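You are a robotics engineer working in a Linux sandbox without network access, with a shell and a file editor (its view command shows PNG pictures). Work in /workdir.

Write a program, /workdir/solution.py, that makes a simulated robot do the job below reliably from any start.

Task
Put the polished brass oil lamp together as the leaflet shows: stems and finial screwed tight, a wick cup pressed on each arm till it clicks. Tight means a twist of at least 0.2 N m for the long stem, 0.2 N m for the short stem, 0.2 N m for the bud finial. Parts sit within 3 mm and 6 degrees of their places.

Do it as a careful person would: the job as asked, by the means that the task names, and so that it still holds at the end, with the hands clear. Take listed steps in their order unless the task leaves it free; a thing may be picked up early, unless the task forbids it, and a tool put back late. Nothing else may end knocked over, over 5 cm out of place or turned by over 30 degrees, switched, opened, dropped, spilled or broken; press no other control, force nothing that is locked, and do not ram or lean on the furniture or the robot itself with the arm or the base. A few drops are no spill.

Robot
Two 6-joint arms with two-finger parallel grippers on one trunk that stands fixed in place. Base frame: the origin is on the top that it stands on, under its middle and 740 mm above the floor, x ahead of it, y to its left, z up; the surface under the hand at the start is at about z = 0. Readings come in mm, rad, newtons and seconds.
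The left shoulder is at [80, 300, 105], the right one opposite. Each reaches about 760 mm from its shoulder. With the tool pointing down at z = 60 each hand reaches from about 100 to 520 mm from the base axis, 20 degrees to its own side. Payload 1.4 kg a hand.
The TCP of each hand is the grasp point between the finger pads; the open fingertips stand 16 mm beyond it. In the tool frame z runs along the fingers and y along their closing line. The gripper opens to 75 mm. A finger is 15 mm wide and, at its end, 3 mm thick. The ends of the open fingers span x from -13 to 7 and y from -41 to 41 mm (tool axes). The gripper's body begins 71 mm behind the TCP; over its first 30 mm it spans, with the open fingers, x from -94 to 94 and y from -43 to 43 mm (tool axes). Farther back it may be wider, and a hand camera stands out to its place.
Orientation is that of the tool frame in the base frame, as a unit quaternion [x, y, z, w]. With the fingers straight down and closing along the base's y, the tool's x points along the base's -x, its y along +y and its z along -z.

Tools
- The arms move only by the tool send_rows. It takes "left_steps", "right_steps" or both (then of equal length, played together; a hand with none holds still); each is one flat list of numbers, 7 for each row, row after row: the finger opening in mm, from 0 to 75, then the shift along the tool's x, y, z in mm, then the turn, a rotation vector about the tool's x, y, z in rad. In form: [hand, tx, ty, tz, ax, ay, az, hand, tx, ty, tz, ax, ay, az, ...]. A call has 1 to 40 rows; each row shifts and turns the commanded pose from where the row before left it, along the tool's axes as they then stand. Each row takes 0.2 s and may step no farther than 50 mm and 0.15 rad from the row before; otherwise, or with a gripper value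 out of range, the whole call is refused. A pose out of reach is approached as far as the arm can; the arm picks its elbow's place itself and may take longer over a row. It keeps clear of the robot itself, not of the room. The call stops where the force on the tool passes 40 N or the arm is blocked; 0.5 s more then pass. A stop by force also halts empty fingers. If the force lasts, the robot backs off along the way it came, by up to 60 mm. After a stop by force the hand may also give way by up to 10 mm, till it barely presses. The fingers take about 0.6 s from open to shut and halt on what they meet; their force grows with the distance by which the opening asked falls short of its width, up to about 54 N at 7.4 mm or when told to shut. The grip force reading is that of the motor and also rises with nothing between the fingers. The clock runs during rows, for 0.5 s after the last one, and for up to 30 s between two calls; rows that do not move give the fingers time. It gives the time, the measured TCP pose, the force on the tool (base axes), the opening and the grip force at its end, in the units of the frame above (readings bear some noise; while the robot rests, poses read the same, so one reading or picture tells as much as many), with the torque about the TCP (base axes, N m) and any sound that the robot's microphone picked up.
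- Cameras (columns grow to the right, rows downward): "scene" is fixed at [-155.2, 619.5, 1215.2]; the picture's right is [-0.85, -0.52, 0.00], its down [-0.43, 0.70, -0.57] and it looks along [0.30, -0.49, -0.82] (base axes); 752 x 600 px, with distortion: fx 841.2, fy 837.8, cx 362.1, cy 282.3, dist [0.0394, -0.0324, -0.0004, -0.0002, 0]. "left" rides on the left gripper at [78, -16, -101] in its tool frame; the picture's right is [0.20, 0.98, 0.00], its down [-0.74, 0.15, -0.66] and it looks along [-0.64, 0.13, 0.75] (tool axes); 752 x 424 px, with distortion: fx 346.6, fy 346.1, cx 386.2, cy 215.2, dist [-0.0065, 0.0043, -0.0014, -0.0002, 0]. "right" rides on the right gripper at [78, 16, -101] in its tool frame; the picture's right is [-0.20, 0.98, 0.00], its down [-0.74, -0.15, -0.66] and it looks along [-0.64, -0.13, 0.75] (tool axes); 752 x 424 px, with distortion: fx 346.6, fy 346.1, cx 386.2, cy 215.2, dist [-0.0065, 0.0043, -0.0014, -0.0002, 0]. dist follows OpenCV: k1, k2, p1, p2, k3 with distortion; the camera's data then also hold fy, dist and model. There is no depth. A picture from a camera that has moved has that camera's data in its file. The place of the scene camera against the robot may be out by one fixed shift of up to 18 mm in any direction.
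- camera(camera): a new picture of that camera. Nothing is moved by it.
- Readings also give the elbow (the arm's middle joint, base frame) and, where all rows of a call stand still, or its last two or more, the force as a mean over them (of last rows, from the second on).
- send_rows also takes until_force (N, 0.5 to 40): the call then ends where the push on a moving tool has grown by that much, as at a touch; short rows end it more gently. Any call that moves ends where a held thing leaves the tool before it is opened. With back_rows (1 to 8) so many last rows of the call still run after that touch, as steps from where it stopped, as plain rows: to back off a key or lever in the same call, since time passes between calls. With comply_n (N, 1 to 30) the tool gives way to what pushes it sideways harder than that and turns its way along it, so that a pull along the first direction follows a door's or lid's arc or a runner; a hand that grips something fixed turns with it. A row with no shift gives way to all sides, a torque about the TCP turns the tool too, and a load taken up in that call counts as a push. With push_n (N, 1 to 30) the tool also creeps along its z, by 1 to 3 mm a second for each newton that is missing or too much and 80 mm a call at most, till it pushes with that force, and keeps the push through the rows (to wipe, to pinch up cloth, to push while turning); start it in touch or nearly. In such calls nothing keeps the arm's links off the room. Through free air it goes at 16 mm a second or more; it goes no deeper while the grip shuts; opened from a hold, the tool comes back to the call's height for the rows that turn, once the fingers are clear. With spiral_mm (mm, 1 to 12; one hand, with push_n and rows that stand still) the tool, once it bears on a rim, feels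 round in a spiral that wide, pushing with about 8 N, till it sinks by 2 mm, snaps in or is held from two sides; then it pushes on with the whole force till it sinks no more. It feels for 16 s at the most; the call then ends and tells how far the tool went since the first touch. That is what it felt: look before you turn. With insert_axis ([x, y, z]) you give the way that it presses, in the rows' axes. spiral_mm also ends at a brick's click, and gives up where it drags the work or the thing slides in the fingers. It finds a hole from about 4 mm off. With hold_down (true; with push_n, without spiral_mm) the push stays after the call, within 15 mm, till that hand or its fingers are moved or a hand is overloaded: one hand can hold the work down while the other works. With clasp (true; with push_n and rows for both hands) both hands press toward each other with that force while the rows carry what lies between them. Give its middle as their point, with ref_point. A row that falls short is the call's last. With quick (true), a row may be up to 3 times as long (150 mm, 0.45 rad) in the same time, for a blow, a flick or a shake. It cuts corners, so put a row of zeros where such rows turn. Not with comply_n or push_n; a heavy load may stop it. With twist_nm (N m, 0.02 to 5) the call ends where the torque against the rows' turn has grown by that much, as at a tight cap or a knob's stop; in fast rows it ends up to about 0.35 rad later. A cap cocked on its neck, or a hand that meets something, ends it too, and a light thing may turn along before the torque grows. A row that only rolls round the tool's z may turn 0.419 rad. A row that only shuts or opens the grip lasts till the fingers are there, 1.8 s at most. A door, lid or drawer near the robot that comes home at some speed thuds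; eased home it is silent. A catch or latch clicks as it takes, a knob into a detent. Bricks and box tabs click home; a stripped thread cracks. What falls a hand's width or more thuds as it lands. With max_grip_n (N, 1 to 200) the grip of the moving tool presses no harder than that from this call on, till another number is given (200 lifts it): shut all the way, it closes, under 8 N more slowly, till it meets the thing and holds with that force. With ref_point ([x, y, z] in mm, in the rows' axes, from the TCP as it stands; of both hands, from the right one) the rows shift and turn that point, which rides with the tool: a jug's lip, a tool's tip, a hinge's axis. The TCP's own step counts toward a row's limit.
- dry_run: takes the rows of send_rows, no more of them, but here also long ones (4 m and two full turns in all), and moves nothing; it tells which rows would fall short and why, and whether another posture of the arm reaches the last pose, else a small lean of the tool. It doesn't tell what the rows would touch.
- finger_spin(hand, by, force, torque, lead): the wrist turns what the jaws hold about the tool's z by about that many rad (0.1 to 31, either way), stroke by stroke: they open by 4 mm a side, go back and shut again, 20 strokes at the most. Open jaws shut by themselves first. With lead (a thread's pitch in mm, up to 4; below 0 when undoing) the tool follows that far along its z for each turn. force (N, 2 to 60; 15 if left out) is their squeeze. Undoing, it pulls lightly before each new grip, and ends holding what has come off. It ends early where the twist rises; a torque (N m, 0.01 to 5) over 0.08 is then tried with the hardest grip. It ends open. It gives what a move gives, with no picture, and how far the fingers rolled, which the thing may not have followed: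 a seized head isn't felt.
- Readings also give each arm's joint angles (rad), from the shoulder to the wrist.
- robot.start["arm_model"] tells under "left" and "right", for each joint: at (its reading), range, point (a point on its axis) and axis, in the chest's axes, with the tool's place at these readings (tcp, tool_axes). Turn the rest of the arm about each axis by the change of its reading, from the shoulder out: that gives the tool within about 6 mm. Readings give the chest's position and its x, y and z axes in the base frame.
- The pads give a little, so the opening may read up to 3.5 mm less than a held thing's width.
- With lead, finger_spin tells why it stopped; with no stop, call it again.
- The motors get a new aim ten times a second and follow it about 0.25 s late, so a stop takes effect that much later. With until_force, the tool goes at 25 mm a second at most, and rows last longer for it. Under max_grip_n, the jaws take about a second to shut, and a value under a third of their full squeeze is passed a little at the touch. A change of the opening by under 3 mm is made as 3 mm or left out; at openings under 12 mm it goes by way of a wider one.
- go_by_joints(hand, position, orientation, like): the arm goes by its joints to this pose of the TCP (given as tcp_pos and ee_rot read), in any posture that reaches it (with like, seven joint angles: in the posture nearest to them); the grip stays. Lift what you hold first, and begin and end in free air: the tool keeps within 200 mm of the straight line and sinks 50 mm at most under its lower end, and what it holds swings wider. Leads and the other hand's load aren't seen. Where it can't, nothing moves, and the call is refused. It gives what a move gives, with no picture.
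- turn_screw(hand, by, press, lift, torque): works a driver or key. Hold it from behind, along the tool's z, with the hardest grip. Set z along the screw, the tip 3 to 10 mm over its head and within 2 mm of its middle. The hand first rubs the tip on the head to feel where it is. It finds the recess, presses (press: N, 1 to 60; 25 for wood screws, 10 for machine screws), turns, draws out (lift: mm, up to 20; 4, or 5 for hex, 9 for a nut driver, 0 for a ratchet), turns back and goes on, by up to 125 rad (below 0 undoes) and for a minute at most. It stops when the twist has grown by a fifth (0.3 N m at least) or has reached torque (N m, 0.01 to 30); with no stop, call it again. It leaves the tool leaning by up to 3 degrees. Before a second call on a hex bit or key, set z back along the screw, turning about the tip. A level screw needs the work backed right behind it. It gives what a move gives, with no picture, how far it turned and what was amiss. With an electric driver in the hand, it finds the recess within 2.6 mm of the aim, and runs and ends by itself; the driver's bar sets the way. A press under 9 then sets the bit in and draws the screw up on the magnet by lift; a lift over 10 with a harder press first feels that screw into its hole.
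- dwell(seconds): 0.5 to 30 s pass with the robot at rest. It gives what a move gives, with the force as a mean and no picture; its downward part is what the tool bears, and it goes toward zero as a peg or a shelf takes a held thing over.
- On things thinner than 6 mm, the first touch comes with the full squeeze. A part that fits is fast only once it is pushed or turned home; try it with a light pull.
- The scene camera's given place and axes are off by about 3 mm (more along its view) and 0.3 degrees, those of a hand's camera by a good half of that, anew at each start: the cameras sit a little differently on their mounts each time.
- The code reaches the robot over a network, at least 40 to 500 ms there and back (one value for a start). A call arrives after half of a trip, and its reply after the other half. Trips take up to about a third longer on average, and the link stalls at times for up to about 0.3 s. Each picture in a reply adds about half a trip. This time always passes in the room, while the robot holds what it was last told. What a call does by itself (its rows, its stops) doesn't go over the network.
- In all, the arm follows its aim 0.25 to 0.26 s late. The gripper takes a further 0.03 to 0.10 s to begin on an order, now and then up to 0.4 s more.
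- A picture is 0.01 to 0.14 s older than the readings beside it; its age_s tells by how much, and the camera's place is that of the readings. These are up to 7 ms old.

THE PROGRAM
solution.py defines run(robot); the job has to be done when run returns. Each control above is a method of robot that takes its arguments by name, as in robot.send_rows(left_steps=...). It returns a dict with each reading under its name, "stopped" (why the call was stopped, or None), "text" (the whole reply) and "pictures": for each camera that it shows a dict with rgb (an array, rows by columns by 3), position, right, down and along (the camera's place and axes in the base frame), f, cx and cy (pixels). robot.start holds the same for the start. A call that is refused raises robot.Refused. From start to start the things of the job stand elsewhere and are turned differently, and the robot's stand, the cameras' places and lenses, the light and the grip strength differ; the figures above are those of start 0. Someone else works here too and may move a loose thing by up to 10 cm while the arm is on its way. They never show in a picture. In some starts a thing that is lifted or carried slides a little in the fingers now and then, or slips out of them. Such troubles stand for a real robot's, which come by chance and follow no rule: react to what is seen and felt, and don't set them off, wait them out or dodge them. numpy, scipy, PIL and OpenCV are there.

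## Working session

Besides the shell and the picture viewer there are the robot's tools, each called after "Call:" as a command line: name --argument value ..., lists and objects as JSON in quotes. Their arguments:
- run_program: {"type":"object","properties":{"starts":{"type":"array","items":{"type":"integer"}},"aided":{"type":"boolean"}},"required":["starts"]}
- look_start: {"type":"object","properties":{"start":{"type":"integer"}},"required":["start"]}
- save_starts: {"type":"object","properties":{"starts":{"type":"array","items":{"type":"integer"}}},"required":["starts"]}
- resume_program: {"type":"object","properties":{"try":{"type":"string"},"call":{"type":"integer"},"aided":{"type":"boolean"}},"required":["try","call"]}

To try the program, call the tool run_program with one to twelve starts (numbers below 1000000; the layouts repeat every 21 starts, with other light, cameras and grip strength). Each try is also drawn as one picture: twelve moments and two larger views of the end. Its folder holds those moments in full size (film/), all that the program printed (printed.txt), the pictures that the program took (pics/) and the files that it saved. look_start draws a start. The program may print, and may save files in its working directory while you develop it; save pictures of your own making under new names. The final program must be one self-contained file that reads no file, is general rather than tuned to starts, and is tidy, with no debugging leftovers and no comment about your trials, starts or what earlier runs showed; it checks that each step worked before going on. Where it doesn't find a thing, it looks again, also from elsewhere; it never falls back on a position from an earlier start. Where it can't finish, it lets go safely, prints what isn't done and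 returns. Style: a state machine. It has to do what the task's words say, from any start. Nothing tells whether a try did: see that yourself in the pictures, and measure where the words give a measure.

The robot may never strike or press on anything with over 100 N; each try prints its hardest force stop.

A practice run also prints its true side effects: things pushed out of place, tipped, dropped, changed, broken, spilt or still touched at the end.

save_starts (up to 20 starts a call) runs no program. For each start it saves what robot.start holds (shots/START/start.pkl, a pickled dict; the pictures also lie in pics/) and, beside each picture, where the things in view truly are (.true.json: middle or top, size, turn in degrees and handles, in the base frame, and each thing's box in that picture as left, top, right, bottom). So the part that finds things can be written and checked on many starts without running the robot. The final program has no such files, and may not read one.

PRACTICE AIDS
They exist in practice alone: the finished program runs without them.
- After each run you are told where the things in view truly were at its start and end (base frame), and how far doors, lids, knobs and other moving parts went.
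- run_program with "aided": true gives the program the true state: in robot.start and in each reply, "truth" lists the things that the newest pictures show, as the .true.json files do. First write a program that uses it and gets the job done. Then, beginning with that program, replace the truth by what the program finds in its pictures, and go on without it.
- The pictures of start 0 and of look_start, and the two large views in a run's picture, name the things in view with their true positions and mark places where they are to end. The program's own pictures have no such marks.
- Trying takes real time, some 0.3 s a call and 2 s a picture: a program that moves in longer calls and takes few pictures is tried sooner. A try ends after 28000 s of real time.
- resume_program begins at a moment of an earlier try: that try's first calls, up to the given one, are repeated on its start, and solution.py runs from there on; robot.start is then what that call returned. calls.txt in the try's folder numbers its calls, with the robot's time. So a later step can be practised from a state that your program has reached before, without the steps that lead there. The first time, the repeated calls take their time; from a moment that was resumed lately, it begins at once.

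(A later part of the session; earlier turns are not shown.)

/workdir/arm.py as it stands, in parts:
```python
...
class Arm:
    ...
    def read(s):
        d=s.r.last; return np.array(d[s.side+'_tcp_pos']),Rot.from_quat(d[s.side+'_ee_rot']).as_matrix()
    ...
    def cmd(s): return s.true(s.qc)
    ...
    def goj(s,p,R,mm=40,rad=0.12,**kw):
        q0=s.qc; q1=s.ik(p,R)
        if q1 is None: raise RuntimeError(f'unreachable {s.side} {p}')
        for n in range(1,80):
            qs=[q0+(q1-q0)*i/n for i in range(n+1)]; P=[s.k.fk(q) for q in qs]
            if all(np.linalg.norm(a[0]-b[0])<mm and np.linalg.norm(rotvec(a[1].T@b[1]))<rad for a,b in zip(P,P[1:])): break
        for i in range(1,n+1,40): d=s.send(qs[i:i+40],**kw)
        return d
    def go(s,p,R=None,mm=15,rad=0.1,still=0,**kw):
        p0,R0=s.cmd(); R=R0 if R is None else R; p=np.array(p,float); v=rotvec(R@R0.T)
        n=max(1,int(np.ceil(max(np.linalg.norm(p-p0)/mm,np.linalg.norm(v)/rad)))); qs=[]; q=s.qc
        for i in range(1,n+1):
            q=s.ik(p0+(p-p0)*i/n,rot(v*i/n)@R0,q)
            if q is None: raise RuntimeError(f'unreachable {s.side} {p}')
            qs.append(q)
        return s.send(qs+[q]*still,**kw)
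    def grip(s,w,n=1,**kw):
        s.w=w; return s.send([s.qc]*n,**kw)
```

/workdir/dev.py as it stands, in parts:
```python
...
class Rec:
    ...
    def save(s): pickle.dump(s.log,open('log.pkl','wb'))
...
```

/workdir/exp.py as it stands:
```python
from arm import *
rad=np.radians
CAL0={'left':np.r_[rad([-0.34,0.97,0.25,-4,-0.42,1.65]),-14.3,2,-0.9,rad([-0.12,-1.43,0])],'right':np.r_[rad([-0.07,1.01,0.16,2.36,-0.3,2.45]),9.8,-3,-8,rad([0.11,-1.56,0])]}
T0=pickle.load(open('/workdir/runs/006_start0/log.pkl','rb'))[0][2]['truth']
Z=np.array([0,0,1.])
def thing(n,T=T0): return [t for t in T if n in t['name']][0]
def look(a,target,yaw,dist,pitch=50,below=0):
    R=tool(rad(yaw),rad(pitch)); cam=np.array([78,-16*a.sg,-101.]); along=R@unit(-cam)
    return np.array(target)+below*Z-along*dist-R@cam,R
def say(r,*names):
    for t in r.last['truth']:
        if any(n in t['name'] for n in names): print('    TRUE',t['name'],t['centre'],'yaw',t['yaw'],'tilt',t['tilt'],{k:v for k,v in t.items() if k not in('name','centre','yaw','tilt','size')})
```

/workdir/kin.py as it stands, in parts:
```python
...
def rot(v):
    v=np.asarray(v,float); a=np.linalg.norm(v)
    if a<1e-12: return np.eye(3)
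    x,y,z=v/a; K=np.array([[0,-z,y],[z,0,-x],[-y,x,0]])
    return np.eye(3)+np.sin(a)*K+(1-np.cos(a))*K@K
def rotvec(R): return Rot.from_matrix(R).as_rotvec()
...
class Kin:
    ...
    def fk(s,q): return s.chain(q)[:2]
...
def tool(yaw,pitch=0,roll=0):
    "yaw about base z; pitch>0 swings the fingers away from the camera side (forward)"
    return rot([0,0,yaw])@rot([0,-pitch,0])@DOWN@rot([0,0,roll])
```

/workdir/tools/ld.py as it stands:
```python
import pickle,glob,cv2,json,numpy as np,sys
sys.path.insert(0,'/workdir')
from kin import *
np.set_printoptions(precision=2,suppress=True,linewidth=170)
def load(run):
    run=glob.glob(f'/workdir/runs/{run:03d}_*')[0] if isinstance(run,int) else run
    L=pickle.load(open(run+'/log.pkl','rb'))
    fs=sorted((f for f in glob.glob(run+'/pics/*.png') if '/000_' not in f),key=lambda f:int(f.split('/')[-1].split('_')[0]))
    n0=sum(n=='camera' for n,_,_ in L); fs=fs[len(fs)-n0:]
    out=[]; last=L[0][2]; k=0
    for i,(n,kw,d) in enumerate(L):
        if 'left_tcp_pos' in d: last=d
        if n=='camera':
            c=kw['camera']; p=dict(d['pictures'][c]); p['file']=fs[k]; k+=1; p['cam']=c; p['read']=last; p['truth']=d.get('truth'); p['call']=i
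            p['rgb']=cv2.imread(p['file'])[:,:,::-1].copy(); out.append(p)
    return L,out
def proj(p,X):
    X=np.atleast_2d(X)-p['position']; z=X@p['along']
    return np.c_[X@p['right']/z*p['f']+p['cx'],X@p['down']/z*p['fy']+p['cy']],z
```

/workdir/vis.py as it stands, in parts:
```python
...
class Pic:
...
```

View /workdir/my/m1.jpg

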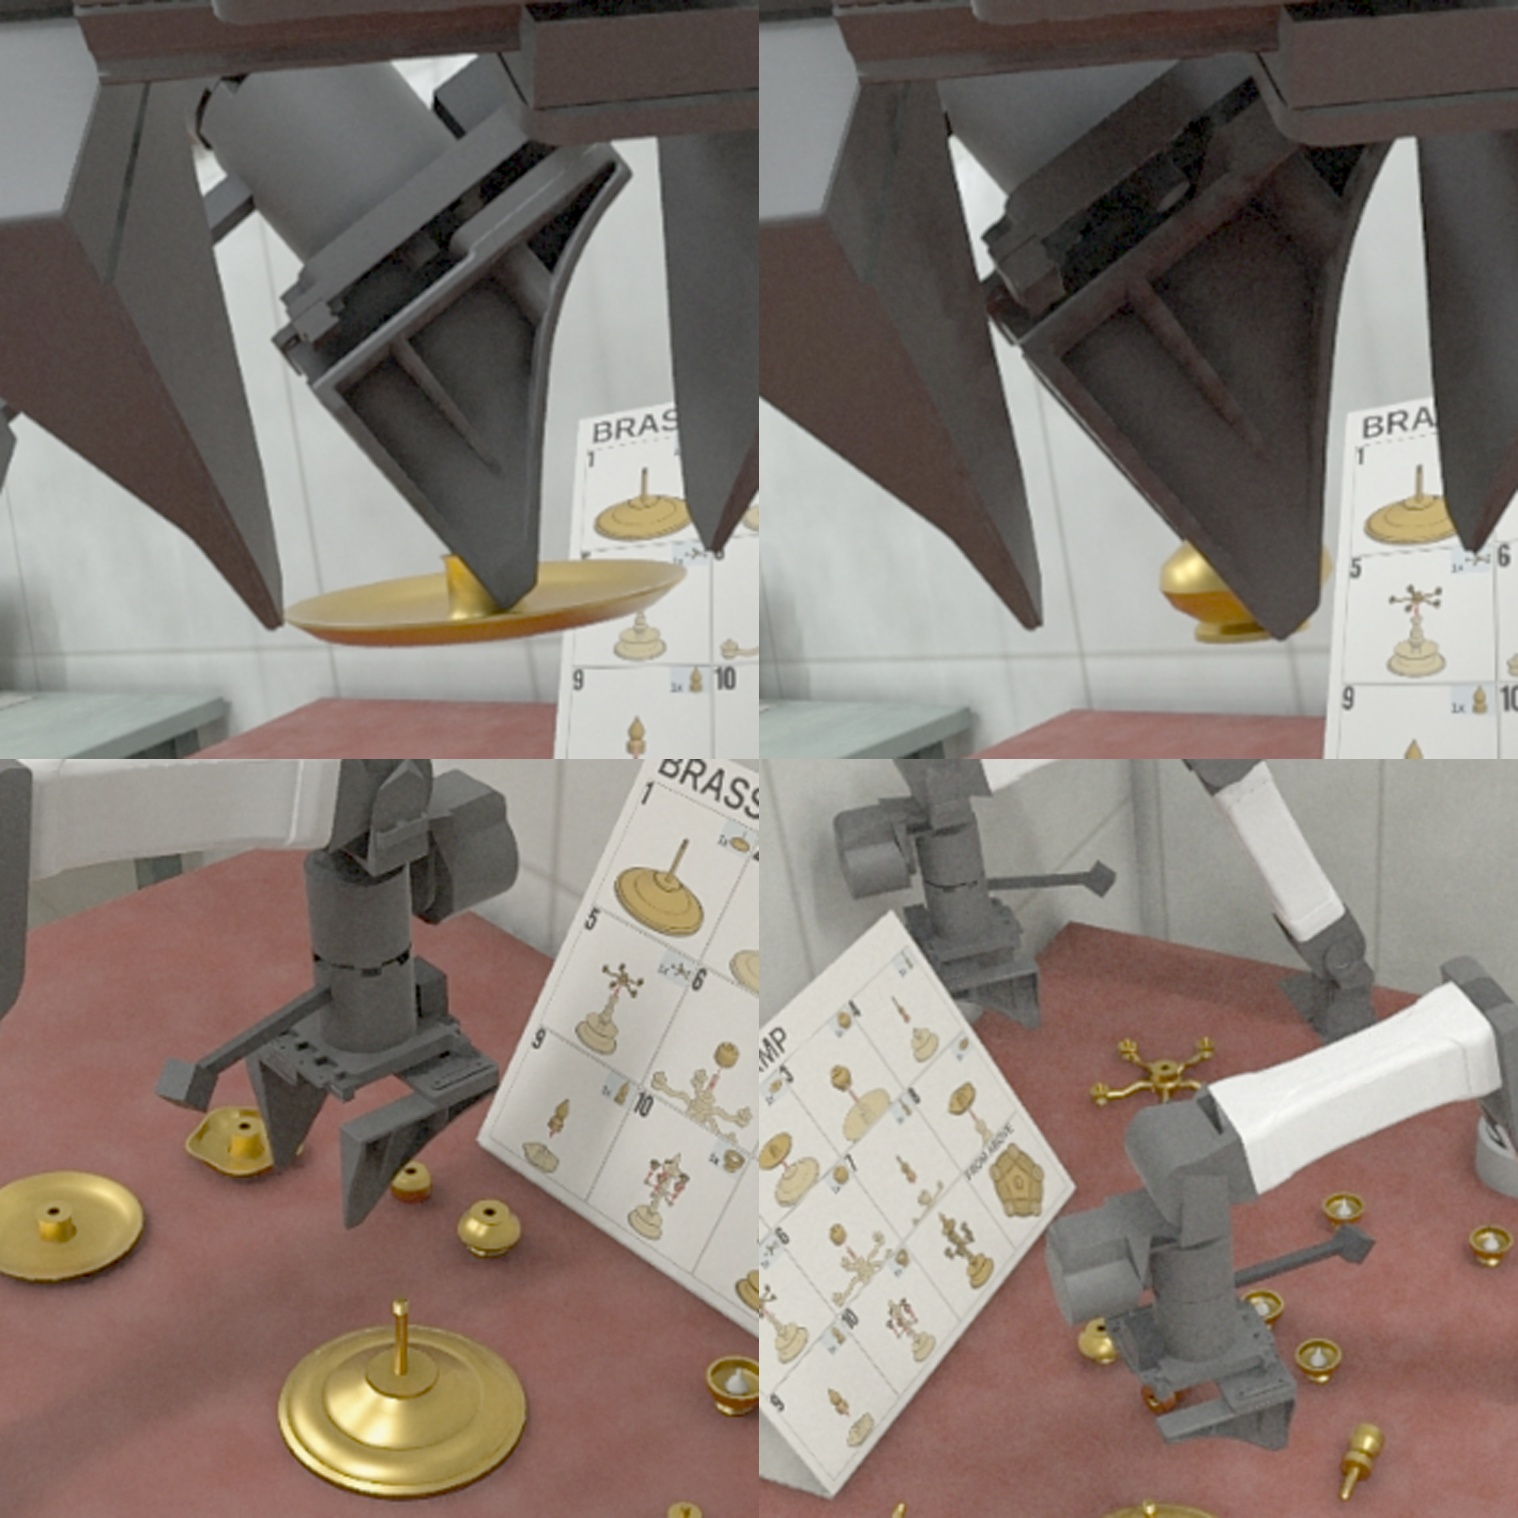

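```bash
cd /workdir && python3 - <<'EOF'
import sys; sys.path.insert(0,'tools')
from ld import *; from mont import mont
from vis import *
for c in ('left','right'):
    tips=[];mo=[]
    for s in range(40):
        d=pickle.load(open(f'shots/{s}/start.pkl','rb')); q=Pic(d['pictures'][c]); k=Kin(d,c)
        mo.append(np.r_[k.R0.T@(q.o-d[c+'_tcp_pos']),rotvec(k.R0.T@q.R)])
        b=cv2.GaussianBlur(q.rgb,(0,0),0.8); m=((b[...,0]<1.4*b[...,1])&(q.gold<0.2)&(b.max(-1)<110)).astype(np.uint8)
        m=cv2.morphologyEx(m,cv2.MORPH_OPEN,np.ones((3,3)))
        n,lab=cv2.connectedComponents(m); o=[]
        for x,y in ([(275,180),(485,210)] if c=='left' else [(285,210),(500,180)]):
            yy,xx=np.where(lab[:y,x-30:x+30]==lab[y,x]); t=yy<yy.min()+3; o+=[xx[t].mean()+x-30,yy.min()]
        tips.append(o)
    tips=np.array(tips); mo=np.array(mo); t=np.median(tips,0); m=mo.mean(0)
    print(c,t,np.median(abs(tips-t),0)*1.5,'mount',m[:3],m[3:].round(4).tolist(),mo.std(0))
    print(np.corrcoef(np.c_[np.clip(tips-t,-10,10),mo[:,:3]].T)[:4,4:])
    R=rot(m[3:]); ray=lambda u:R@np.r_[(np.array(u)-q.c)/q.f,1]
    for u,y in ((t[:2],-39),(t[2:],39)):
        v=ray(u); print(m[:3]+v*(y-m[1])/v[1])
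    if c=='left':
        for u in ((461,355),(468,230),(472,195)):
            v=ray(u); print('far edge',m[:3]+v*(37.5-m[1])/v[1])
        for u in ((556,362),(510,260)):
            v=ray(u); print('near edge',m[:3]+v*(37.5-m[1])/v[1])
        for u in ((90,314),(130,275),(245,190),(642,400),(600,320),(520,225)):
            v=ray(u); print('outer',m[:3]+v*(0-m[0])/v[0])
        for u in ((190,322),):
            v=ray(u); print('inner base',m[:3]+v*(-37.5-m[1])/v[1])
EOF
```

```text
left [285.75 145.   482.21 180.  ] [2.93 3.   3.44 3.  ] mount [ 77.77 -16.31 -99.84] [-0.5996, -0.4879, 1.3038] [0.55 0.44 0.26 0.   0.   0.  ]
[[-0.01 -0.1  -0.02]
 [-0.33 -0.01 -0.18]
 [-0.1  -0.01  0.04]
 [-0.39 -0.05 -0.09]]
[  8.78 -39.    11.1 ]
[ 5.02 39.   16.9 ]
far edge [-41.06  37.5  -35.09]
far edge [-13.13  37.5    5.5 ]
far edge [-2.86 37.5  16.44]
near edge [  9.76  37.5  -62.08]
near edge [  6.5   37.5  -28.23]
outer [  0.   -66.27 -56.91]
outer [  0.   -63.97 -45.69]
outer [  0.   -48.35  -6.98]
outer [  0.    65.85 -64.48]
outer [  0.    65.89 -41.59]
outer [ 0.   52.18 -2.13]
inner base [ 21.9  -37.5  -68.57]
right [288.9  179.   485.39 144.  ] [2.63 3.   2.32 3.  ] mount [  77.35   16.3  -101.3 ] [-0.5149, -0.6324, 1.6899] [0.79 0.61 0.18 0.   0.   0.  ]
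[[-0.1  -0.02 -0.22]
 [-0.08 -0.25 -0.18]
 [-0.12  0.21 -0.21]
 [ 0.01 -0.25 -0.18]]
[  5.6  -39.    14.78]
[ 7.54 39.   11.78]
```

```bash
cd /workdir
cat >> arm.py <<'EOF'
class Arm2(Arm):
    "qc = wanted joints; command = qc + bias"
    def sync(s): s.qc=s.q(); s.bias=np.zeros(6); s.sent=s.read()
    def rows(s,qs,ws=None):
        pp,RR=s.sent; rows=[]
        for i,q in enumerate(qs):
            a,b=s.k.fk(q+s.bias); rows+=[s.w if ws is None else ws[i],*(RR.T@(a-pp)),*rotvec(RR.T@b)]; pp,RR=a,b
        s.qc=qs[-1]; s.sent=pp,RR
        return [float(x) for x in rows]
    def send(s,qs,ws=None,quiet=False,**kw):
        d=super().send(qs,ws,quiet,**kw)
        if 'now the measured' in d['text'] or 'out of reach' in d['text']: s.sync(); print('   SYNC')
        return d
    def settle(s,n=2):
        for i in range(n):
            s.bias=s.bias+0.8*(s.qc-s.q()); s.send([s.qc])
EOF
cat >> exp.py <<'EOF'
def now(r,n): return thing(n,r.last['truth'])
def pick(r,a,name,h,pitch=35,w=55,yaw=None,zl=20,t=None,**kw):
    t=t or now(r,name); c=np.array(t['centre']); print('==== pick',name)
    az=np.arctan2(c[1]-300*a.sg,c[0]-60)
    if t['tilt']>45:
        yaw=rad(t['yaw']); p=c+(h-t['size'][2]/2)*np.array([np.cos(yaw),np.sin(yaw),0]); p[2]=zl; R=tool(yaw,rad(pitch))
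    else: p=np.r_[c[:2],h]; R=tool(az if yaw is None else rad(yaw),rad(pitch))
    a.w=w; a.bias*=0
    a.goj(np.r_[p[:2],200],tool(az,0.7)); a.goj(p+50*Z,R); a.go(p); a.grip(0,**kw); say(r,name); a.go(p+50*Z); a.settle(); say(r,name); r.camera(camera=a.side)
    print('bias',a.bias*1000)
    a.goj(np.r_[p[:2],200],tool(az,0.7))
def centre(r,a,name,xy,tol=0.8):
    for i in range(5):
        t=now(r,name); c=np.array(t['centre']); e=np.r_[xy-c[:2],0]; say(r,name)
        if np.abs(e).max()<tol: break
        a.go(a.cmd()[0]+e*0.8)
EOF
cat > solution.py <<'EOF'
import sys,os
sys.path.insert(0,'/workdir')
from exp import *
def run(robot):
    r=Rec(robot)
    try:
        A={s:Arm2(r,s,CAL0[s]) for s in CAL0}; a,o=A['left'],A['right']
        F=np.array([322.,39,0])
        o.goj(*look(o,F+95*Z,50,260,pitch=45,below=20))
        for name,h,z in [('drip',19,36),('large',18,56)]:
            pick(r,a,name,h)
            a.goj(F+(h+125)*Z,tool(rad(-45),rad(35))); a.go(F+(h+96)*Z); a.settle(1); centre(r,a,name,np.array(now(r,'foot')['centre'][:2]))
            r.camera(camera='left'); r.camera(camera='right')
            for i in range(4): a.go(a.cmd()[0]-4*Z,mm=2); say(r,name)
            a.go(np.r_[a.cmd()[0][:2],h+z-4],mm=4); say(r,name,'foot'); r.camera(camera='right')
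            a.bias*=0; a.go(np.r_[a.cmd()[0][:2],h+z]); a.grip(55); say(r,name); a.go(a.cmd()[0]+70*Z)
        pick(r,a,'long',2,pitch=-5,zl=18)
        a.goj(F+(150)*Z,tool(rad(-45),rad(85))); a.go(F+100*Z); a.settle(2); say(r,'long')
        r.camera(camera='left'); r.camera(camera='right')
    finally:
        r.save()
EOF
```

```text
(no output)
```

Call:
run_program --starts '[0]' --aided true

```text
start 0: the program ran to its end; ended at 93 s after 63 calls; force stops 0; side effects: lp stem is still touched; picture: runs/008_start0/film.png
truly, at the start (base frame, mm): lamp foot middle [322.0, 39.0, 46.0], turned -5.0 degrees; wide drip dish middle [280.0, 282.0, 10.0], turned -4.0 degrees; large bead middle [391.0, 246.0, 14.0], turned 72.0 degrees; five-armed ring middle [468.0, -250.0, 12.0], turned -15.0 degrees; small bead middle [521.0, 40.0, 10.0], turned 86.0 degrees; small star dish middle [494.0, 138.0, 11.0], turned 105.0 degrees; long stem middle [86.0, 106.0, 14.0], turned -46.0 degrees; short stem middle [291.0, -87.0, 13.0], turned -163.0 degrees; bud finial middle [456.0, -431.0, 13.0], turned -61.0 degrees; wick cup middle [321.0, -250.0, 11.0], turned 125.0 degrees; wick cup middle [146.0, -51.0, 11.0], turned 23.0 degrees; wick cup middle [225.0, -223.0, 11.0], turned -63.0 degrees; wick cup middle [366.0, -472.0, 11.0], turned 112.0 degrees; wick cup middle [299.0, -389.0, 11.0], turned 164.0 degrees; leaflet middle [689.0, -51.0, 133.0], turned -88.0 degrees
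truly, at the end (base frame, mm): lamp foot middle [322.0, 39.0, 46.0], turned -5.0 degrees; wide drip dish middle [322.0, 39.0, 44.0], turned -44.0 degrees; large bead middle [322.0, 39.0, 68.0], turned 36.0 degrees; five-armed ring middle [468.0, -250.0, 12.0], turned -15.0 degrees; small bead middle [521.0, 40.0, 10.0], turned 86.0 degrees; small star dish middle [494.0, 138.0, 11.0], turned 105.0 degrees; long stem middle [311.0, 47.0, 143.0], turned 134.0 degrees; short stem middle [291.0, -87.0, 13.0], turned -163.0 degrees; bud finial middle [456.0, -431.0, 13.0], turned -61.0 degrees; wick cup middle [321.0, -250.0, 11.0], turned 125.0 degrees; wick cup middle [146.0, -51.0, 11.0], turned 23.0 degrees; wick cup middle [225.0, -223.0, 11.0], turned -63.0 degrees; wick cup middle [366.0, -472.0, 11.0], turned 112.0 degrees; leaflet middle [689.0, -51.0, 133.0], turned -88.0 degrees
2] err [-0.8 -0.6  4.2] [-0.2 -0.2 -0.1] F [-0.1, -0.1, 1.8] [0.1, -0.02, 0.02] w 39.7 53.9
    TRUE lamp foot [322.0, 39.0, 46.0] yaw -5.0 tilt 0 {'foot_top_z': [0.0, 91.0]}
    TRUE large bead [322.0, 39.0, 68.0] yaw 36.0 tilt 1 {'foot_top_z': [54.0, 82.0]}
46 l 65.3 at [322.4  41.5  74.2] err [-0.3  0.   0.2] [-0.2 -0.1 -0. ] F [-1.0, 1.0, -1.1] [-0.01, -0.05, -0.01] w 39.7 53.5
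47 l 66.7 at [321.4  41.3  73.5] err [-1.3 -0.1 -0.5] [-0.1 -0.  -0.1] F [0.6, 0.3, 0.1] [-0.03, -0.04, 0.03] w 54.7 0.0
    TRUE large bead [322.0, 39.0, 68.0] yaw 36.0 tilt 0 {'foot_top_z': [54.0, 82.0]}
48 l 68.5 at [322.   43.1 142.2] err [-0.7  1.6 -1.8] [0.1 0.1 0. ] F [1.2, -2.5, -0.4] [-0.02, -0.06, 0.05] w 54.7 0.1
==== pick long
49 l 71.4 at [ 50.  138.9 200.6] err [-1.7 -2.7  0.6] [-0.2  0.5 -0.6] F [2.4, -1.1, 0.5] [-0.03, 0.05, -0.05] w 54.7 0.1
50 l 74.2 at [ 52.  142.1  68.7] err [0.4 0.5 0.7] [ 0.2 -0.6 -0.3] F [-0.5, -1.2, 0.5] [0.01, -0.04, 0.04] w 54.7 0.0
51 l 75.9 at [ 50.8 141.3  17.9] err [-0.8 -0.3 -0.1] [-0.1 -0.3  0. ] F [0.9, -0.2, 0.8] [0.0, -0.01, -0.01] w 54.7 0.0
52 l 77.8 at [ 50.7 141.9  17. ] err [-0.9  0.3 -1. ] [ 0.3 -0.2  0. ] F [-0.8, -0.1, -0.3] [0.05, -0.01, -0.03] w 28.7 54.1
    TRUE long stem [86.0, 106.0, 14.0] yaw -70.0 tilt 92 {'foot_top_z': [-3.0, 31.0]}
53 l 79.4 at [ 51.9 144.   63.7] err [ 0.3  2.4 -4.3] [ 0.6 -0.2  0.1] F [-1.2, 1.7, -3.6] [0.04, 0.05, 0.02] w 28.7 53.8
54 l 80.6 at [ 51.2 141.4  67.4] err [-0.4 -0.2 -0.6] [-0.1 -0.  -0.1] F [0.7, 0.7, -3.9] [0.02, 0.08, -0.06] w 28.7 54.2
55 l 81.8 at [ 51.4 141.9  67.5] err [-0.2  0.3 -0.5] [0.1 0.1 0.1] F [0.9, 0.1, -2.1] [0.04, -0.01, 0.05] w 28.7 53.8
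    TRUE long stem [87.0, 106.0, 65.0] yaw -54.0 tilt 92 {'foot_top_z': [48.0, 81.0]}
bias [ -2.83  -2.99 -14.69  11.75  -4.99  -2.81]
57 l 85.0 at [ 47.7 148.4 196. ] err [-3.9  6.8 -4. ] [ 1.7  0.8 -0.9] F [1.6, 0.5, -3.3] [0.02, 0.04, -0.05] w 28.7 53.4
58 l 88.0 at [317.3  39.3 136.8] err [ -4.7   0.3 -13.2] [ 2.4  2.8 -0.5] F [-1.0, -1.3, -1.7] [0.05, 0.05, 0.02] w 28.7 53.9
59 l 89.7 at [322.   37.3 100.7] err [ 0.  -1.7  0.7] [ 0.4  0.6 -0.2] F [-0.6, 1.4, 2.3] [0.05, 0.07, -0.01] w 28.7 53.4
60 l 90.9 at [322.2  37.6 101.4] err [ 0.2 -1.4  1.4] [-0.4 -0.2 -0.1] F [0.0, -0.7, 1.1] [0.03, 0.07, 0.03] w 28.7 53.6
61 l 92.0 at [322.4  38.6 101. ] err [ 0.4 -0.4  1. ] [-0.2 -0.3 -0. ] F [2.1, -2.8, -2.6] [-0.05, -0.07, 0.02] w 28.7 54.1
    TRUE long stem [311.0, 47.0, 143.0] yaw 134.0 tilt 29 {'foot_top_z': [91.0, 196.0]}
```

```bash
cd /workdir && ls -la . runs tools && cat kin.py dev.py arm.py exp.py
```

```text
.:
total 68
drwxr-xr-x  9 agent agent 4096 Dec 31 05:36 .
drwxr-xr-x 22 root  root  4096 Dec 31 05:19 ..
drwxr-xr-x  2 agent agent 4096 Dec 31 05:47 __pycache__
-rw-r--r--  1 agent agent 3788 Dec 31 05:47 arm.py
-rw-r--r--  1 agent agent 2656 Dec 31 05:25 dev.py
-rw-r--r--  1 agent agent 1702 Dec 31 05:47 exp.py
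-rw-r--r--  1 agent agent 1788 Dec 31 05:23 kin.py
drwxr-xr-x  2 agent agent 4096 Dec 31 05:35 my
drwxr-xr-x  2 agent agent 4096 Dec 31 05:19 pics
drwxr-xr-x  8 agent agent 4096 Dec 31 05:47 runs
drwxr-xr-x 42 agent agent 4096 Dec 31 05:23 shots
-rw-r--r--  1 agent agent 1045 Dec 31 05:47 solution.py
drwxr-xr-x  3 agent agent 4096 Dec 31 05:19 start0
drwxr-xr-x  2 agent agent 4096 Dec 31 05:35 tools
-rw-r--r--  1 agent agent 5117 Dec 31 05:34 vis.py

runs:
total 32
drwxr-xr-x 8 agent agent 4096 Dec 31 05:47 .
drwxr-xr-x 9 agent agent 4096 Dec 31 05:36 ..
drwxr-xr-x 3 agent agent 4096 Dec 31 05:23 003_start20
drwxr-xr-x 4 agent agent 4096 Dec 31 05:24 004_start0
drwxr-xr-x 4 agent agent 4096 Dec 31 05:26 005_start0
drwxr-xr-x 4 agent agent 4096 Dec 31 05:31 006_start0
drwxr-xr-x 4 agent agent 4096 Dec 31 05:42 007_start0
drwxr-xr-x 4 agent agent 4096 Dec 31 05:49 008_start0

tools:
total 44
drwxr-xr-x 2 agent agent 4096 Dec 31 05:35 .
drwxr-xr-x 9 agent agent 4096 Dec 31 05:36 ..
-rw-r--r-- 1 agent agent 2238 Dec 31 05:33 cal0.py
-rw-r--r-- 1 agent agent 1175 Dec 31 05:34 cal1.py
-rw-r--r-- 1 agent agent 4236 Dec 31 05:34 cal2.py
-rw-r--r-- 1 agent agent 2273 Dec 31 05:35 cal3.py
-rw-r--r-- 1 agent agent 1285 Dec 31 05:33 crops.py
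-rw-r--r-- 1 agent agent  994 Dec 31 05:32 ld.py
-rw-r--r-- 1 agent agent  557 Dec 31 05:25 lg.py
-rw-r--r-- 1 agent agent  752 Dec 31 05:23 mont.py
import numpy as np
from scipy.spatial.transform import Rotation as Rot
def unit(v):
    v=np.asarray(v,float); return v/np.linalg.norm(v)
def rot(v):
    v=np.asarray(v,float); a=np.linalg.norm(v)
    if a<1e-12: return np.eye(3)
    x,y,z=v/a; K=np.array([[0,-z,y],[z,0,-x],[-y,x,0]])
    return np.eye(3)+np.sin(a)*K+(1-np.cos(a))*K@K
def rotvec(R): return Rot.from_matrix(R).as_rotvec()
J6=[0,1,3,4,5,6]
class Kin:
    def __init__(s,start,side):
        m=start['arm_model'][side]; c=np.array([0,0,105.])
        s.at=np.array(m['at'])[J6]; s.rng=np.array(m['range'])[J6]
        s.pt=np.array(m['point'])[J6]+c; s.ax=np.array([unit(a) for a in np.array(m['axis'])[J6]])
        s.p0=np.array(m['tcp'])+c; s.R0=Rot.from_matrix(np.array(m['tool_axes']).T).as_matrix()
    def chain(s,q):
        R=np.eye(3); t=np.zeros(3); P=[];A=[]
        for i in range(6):
            P.append(R@s.pt[i]+t); A.append(R@s.ax[i])
            Ri=rot(s.ax[i]*(q[i]-s.at[i])); t=t+R@(s.pt[i]-Ri@s.pt[i]); R=R@Ri
        return R@s.p0+t,R@s.R0,np.array(P),np.array(A)
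    def fk(s,q): return s.chain(q)[:2]
    def ik(s,p,R,q=None,margin=0.03):
        q=np.array(s.at if q is None else q,float)
        for it in range(80):
            pp,RR,P,A=s.chain(q)
            e=np.r_[p-pp,200*rotvec(R@RR.T)]
            if np.linalg.norm(e)<0.05: break
            J=np.r_[np.cross(A,pp-P).T,200*A.T]
            dq=np.linalg.solve(J.T@J+25*np.eye(6),J.T@e)
            dq*=min(1,0.4/np.abs(dq).max())
            q=np.clip(q+dq,s.rng[:,0]+margin,s.rng[:,1]-margin)
        return q,np.linalg.norm(e)
DOWN=np.diag([-1.,1,-1])
def tool(yaw,pitch=0,roll=0):
    "yaw about base z; pitch>0 swings the fingers away from the camera side (forward)"
    return rot([0,0,yaw])@rot([0,-pitch,0])@DOWN@rot([0,0,roll])
import numpy as np, pickle, time, os
from kin import *
np.set_printoptions(precision=2,suppress=True,linewidth=170)
class Rec:
    "records every call"
    def __init__(s,robot): s.r=robot; s.log=[('start',{},s.strip(robot.start))]; s.start=robot.start; s.Refused=robot.Refused; s.last=robot.start
    def strip(s,d):
        d=dict(d); d['pictures']={c:{k:v for k,v in p.items() if k!='rgb'} for c,p in (d.get('pictures') or {}).items()}; return d
    def __getattr__(s,n):
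        f=getattr(s.r,n)
        def g(**kw):
            t=time.time(); d=f(**kw); e=s.strip(d); e['wall']=time.time()-t; s.log.append((n,kw,e))
            if 'left_tcp_pos' in d: s.last=d
            return d
        return g
    def save(s): pickle.dump(s.log,open('log.pkl','wb'))
class Arm:
    def __init__(s,r,side):
        s.r=r; s.side=side; s.k=Kin(pickle.load(open('/workdir/shots/0/start.pkl','rb')) if 'arm_model' not in r.start else r.start,side); s.sync(); s.w=75
    def meas(s):
        d=s.r.last; return np.array(d[s.side+'_tcp_pos']),Rot.from_quat(d[s.side+'_ee_rot']).as_matrix()
    def q(s): return np.array(s.r.last[s.side+'_joint angles'])[J6]
    def sync(s): s.p,s.R=s.meas()
    def rows(s,p,R,mm=40,rad=0.12):
        n=max(1,int(np.ceil(max(np.linalg.norm(p-s.p)/mm,np.linalg.norm(rotvec(s.R.T@R))/rad))))
        dp=(p-s.p)/n; dv=rotvec(s.R.T@R)/n; out=[]
        for i in range(n):
            out+=[s.w,*(s.R.T@dp),*dv]; s.p=s.p+dp; s.R=s.R@rot(dv)
        return [float(x) for x in out]
    def go(s,p,R=None,mm=40,rad=0.12,**kw):
        rows=s.rows(np.array(p,float),s.R if R is None else R,mm,rad)
        d=s.r.send_rows(**{s.side+'_steps':rows},**kw)
        s.show(d); return d
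    def show(s,d):
        mp,mR=s.meas()
        print(s.side,'t',d['t'],'cmd',s.p,'err',mp-s.p,np.degrees(rotvec(mR@s.R.T)),'F',d[s.side+'_contact_force'],'w',d[s.side+'_gripper_width'],d['stopped'])
    def goj(s,p,R,mm=40,rad=0.12,**kw):
        q0,_=s.k.ik(s.p,s.R,s.q(),0.0)
        q1,e=s.k.ik(np.array(p,float),R,q0)
        if e>0.5: q1,e=s.k.ik(np.array(p,float),R,None)
        if e>0.5: print('UNREACHABLE',p,q1,e); return None
        for n in range(1,41):
            P=[s.k.fk(q0+(q1-q0)*i/n) for i in range(1,n+1)]
            pp,RR=s.p,s.R; rows=[]; ok=True
            for a,b in P:
                dp=RR.T@(a-pp); dv=rotvec(RR.T@b); pp,RR=a,b
                ok&=np.linalg.norm(dp)<mm and np.linalg.norm(dv)<rad
                rows+=[s.w,*dp,*dv]
            if ok: break
        s.p,s.R=pp,RR; s.qc=q1
        d=s.r.send_rows(**{s.side+'_steps':[float(x) for x in rows]},**kw)
        s.show(d); print('    qerr',(s.q()-q1)*1000); return d
import numpy as np, pickle
from kin import *
from dev import Rec
class Arm:
    def __init__(s,r,side,cal=None):
        s.r=r; s.side=side; s.sg=1 if side=='left' else -1
        s.k=Kin(pickle.load(open('/workdir/shots/0/start.pkl','rb')),side); s.w=75
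        s.cal=np.zeros(12) if cal is None else np.array(cal); s.base=np.array([60,300.*s.sg,64])
        s.sync()
    def q(s): return np.array(s.r.last[s.side+'_joint angles'])[J6]
    def read(s):
        d=s.r.last; return np.array(d[s.side+'_tcp_pos']),Rot.from_quat(d[s.side+'_ee_rot']).as_matrix()
    def force(s): return np.array(s.r.last[s.side+'_contact_force'])
    def width(s): return s.r.last[s.side+'_gripper_width']
    def sync(s): s.qc=s.q()
    def true(s,q=None):
        p,R=s.k.fk((s.q() if q is None else q)+s.cal[:6]); B=rot(s.cal[9:12])
        return B@(p-s.base)+s.base+s.cal[6:9],B@R
    def cmd(s): return s.true(s.qc)
    def ik(s,p,R,q=None):
        B=rot(s.cal[9:12]); p=B.T@(np.array(p,float)-s.base-s.cal[6:9])+s.base; R=B.T@R
        rng=s.k.rng; s.k.rng=rng+s.cal[:6,None]
        q1,e=s.k.ik(p,R,(s.qc if q is None else q)+s.cal[:6],0.01)
        if e>0.5: q1,e=s.k.ik(p,R,None,0.01)
        s.k.rng=rng
        return q1-s.cal[:6] if e<0.5 else None
    def rows(s,qs,ws=None):
        pp,RR=s.k.fk(s.qc); rows=[]
        for i,q in enumerate(qs):
            a,b=s.k.fk(q); rows+=[s.w if ws is None else ws[i],*(RR.T@(a-pp)),*rotvec(RR.T@b)]; pp,RR=a,b
        s.qc=qs[-1]
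        return [float(x) for x in rows]
    def send(s,qs,ws=None,quiet=False,**kw):
        d=s.r.send_rows(**{s.side+'_steps':s.rows(qs,ws)},**kw)
        if not quiet: s.show(d)
        return d
    def show(s,d):
        p,R=s.true(); pc,Rc=s.cmd()
        ex=[l for l in d['text'].split('\n') if not l.startswith(('t:','left_','right_','chest')) and 'joints allow' not in l]
        print(len(s.r.log)-1,s.side[0],d['t'],'at',p.round(1),'err',(p-pc).round(1),np.degrees(rotvec(R@Rc.T)).round(1),'F',d[s.side+'_contact_force'],d[s.side+'_wrist_torque'],'w',d[s.side+'_gripper_width'],d[s.side+'_gripper_force'],*ex)
    def goj(s,p,R,mm=40,rad=0.12,**kw):
        q0=s.qc; q1=s.ik(p,R)
        if q1 is None: raise RuntimeError(f'unreachable {s.side} {p}')
        for n in range(1,80):
            qs=[q0+(q1-q0)*i/n for i in range(n+1)]; P=[s.k.fk(q) for q in qs]
            if all(np.linalg.norm(a[0]-b[0])<mm and np.linalg.norm(rotvec(a[1].T@b[1]))<rad for a,b in zip(P,P[1:])): break
        for i in range(1,n+1,40): d=s.send(qs[i:i+40],**kw)
        return d
    def go(s,p,R=None,mm=15,rad=0.1,still=0,**kw):
        p0,R0=s.cmd(); R=R0 if R is None else R; p=np.array(p,float); v=rotvec(R@R0.T)
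        n=max(1,int(np.ceil(max(np.linalg.norm(p-p0)/mm,np.linalg.norm(v)/rad)))); qs=[]; q=s.qc
        for i in range(1,n+1):
            q=s.ik(p0+(p-p0)*i/n,rot(v*i/n)@R0,q)
            if q is None: raise RuntimeError(f'unreachable {s.side} {p}')
            qs.append(q)
        return s.send(qs+[q]*still,**kw)
    def grip(s,w,n=1,**kw):
        s.w=w; return s.send([s.qc]*n,**kw)
class Arm2(Arm):
    "qc = wanted joints; command = qc + bias"
    def sync(s): s.qc=s.q(); s.bias=np.zeros(6); s.sent=s.read()
    def rows(s,qs,ws=None):
        pp,RR=s.sent; rows=[]
        for i,q in enumerate(qs):
            a,b=s.k.fk(q+s.bias); rows+=[s.w if ws is None else ws[i],*(RR.T@(a-pp)),*rotvec(RR.T@b)]; pp,RR=a,b
        s.qc=qs[-1]; s.sent=pp,RR
        return [float(x) for x in rows]
    def send(s,qs,ws=None,quiet=False,**kw):
        d=super().send(qs,ws,quiet,**kw)
        if 'now the measured' in d['text'] or 'out of reach' in d['text']: s.sync(); print('   SYNC')
        return d
    def settle(s,n=2):
        for i in range(n):
            s.bias=s.bias+0.8*(s.qc-s.q()); s.send([s.qc])
from arm import *
rad=np.radians
CAL0={'left':np.r_[rad([-0.34,0.97,0.25,-4,-0.42,1.65]),-14.3,2,-0.9,rad([-0.12,-1.43,0])],'right':np.r_[rad([-0.07,1.01,0.16,2.36,-0.3,2.45]),9.8,-3,-8,rad([0.11,-1.56,0])]}
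T0=pickle.load(open('/workdir/runs/006_start0/log.pkl','rb'))[0][2]['truth']
Z=np.array([0,0,1.])
def thing(n,T=T0): return [t for t in T if n in t['name']][0]
def look(a,target,yaw,dist,pitch=50,below=0):
    R=tool(rad(yaw),rad(pitch)); cam=np.array([78,-16*a.sg,-101.]); along=R@unit(-cam)
    return np.array(target)+below*Z-along*dist-R@cam,R
def say(r,*names):
    for t in r.last['truth']:
        if any(n in t['name'] for n in names): print('    TRUE',t['name'],t['centre'],'yaw',t['yaw'],'tilt',t['tilt'],{k:v for k,v in t.items() if k not in('name','centre','yaw','tilt','size')})
def now(r,n): return thing(n,r.last['truth'])
def pick(r,a,name,h,pitch=35,w=55,yaw=None,zl=20,t=None,**kw):
    t=t or now(r,name); c=np.array(t['centre']); print('==== pick',name)
    az=np.arctan2(c[1]-300*a.sg,c[0]-60)
    if t['tilt']>45:
        yaw=rad(t['yaw']); p=c+(h-t['size'][2]/2)*np.array([np.cos(yaw),np.sin(yaw),0]); p[2]=zl; R=tool(yaw,rad(pitch))
    else: p=np.r_[c[:2],h]; R=tool(az if yaw is None else rad(yaw),rad(pitch))
    a.w=w; a.bias*=0
    a.goj(np.r_[p[:2],200],tool(az,0.7)); a.goj(p+50*Z,R); a.go(p); a.grip(0,**kw); say(r,name); a.go(p+50*Z); a.settle(); say(r,name); r.camera(camera=a.side)
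    print('bias',a.bias*1000)
    a.goj(np.r_[p[:2],200],tool(az,0.7))
def centre(r,a,name,xy,tol=0.8):
    for i in range(5):
        t=now(r,name); c=np.array(t['centre']); e=np.r_[xy-c[:2],0]; say(r,name)
        if np.abs(e).max()<tol: break
        a.go(a.cmd()[0]+e*0.8)
```

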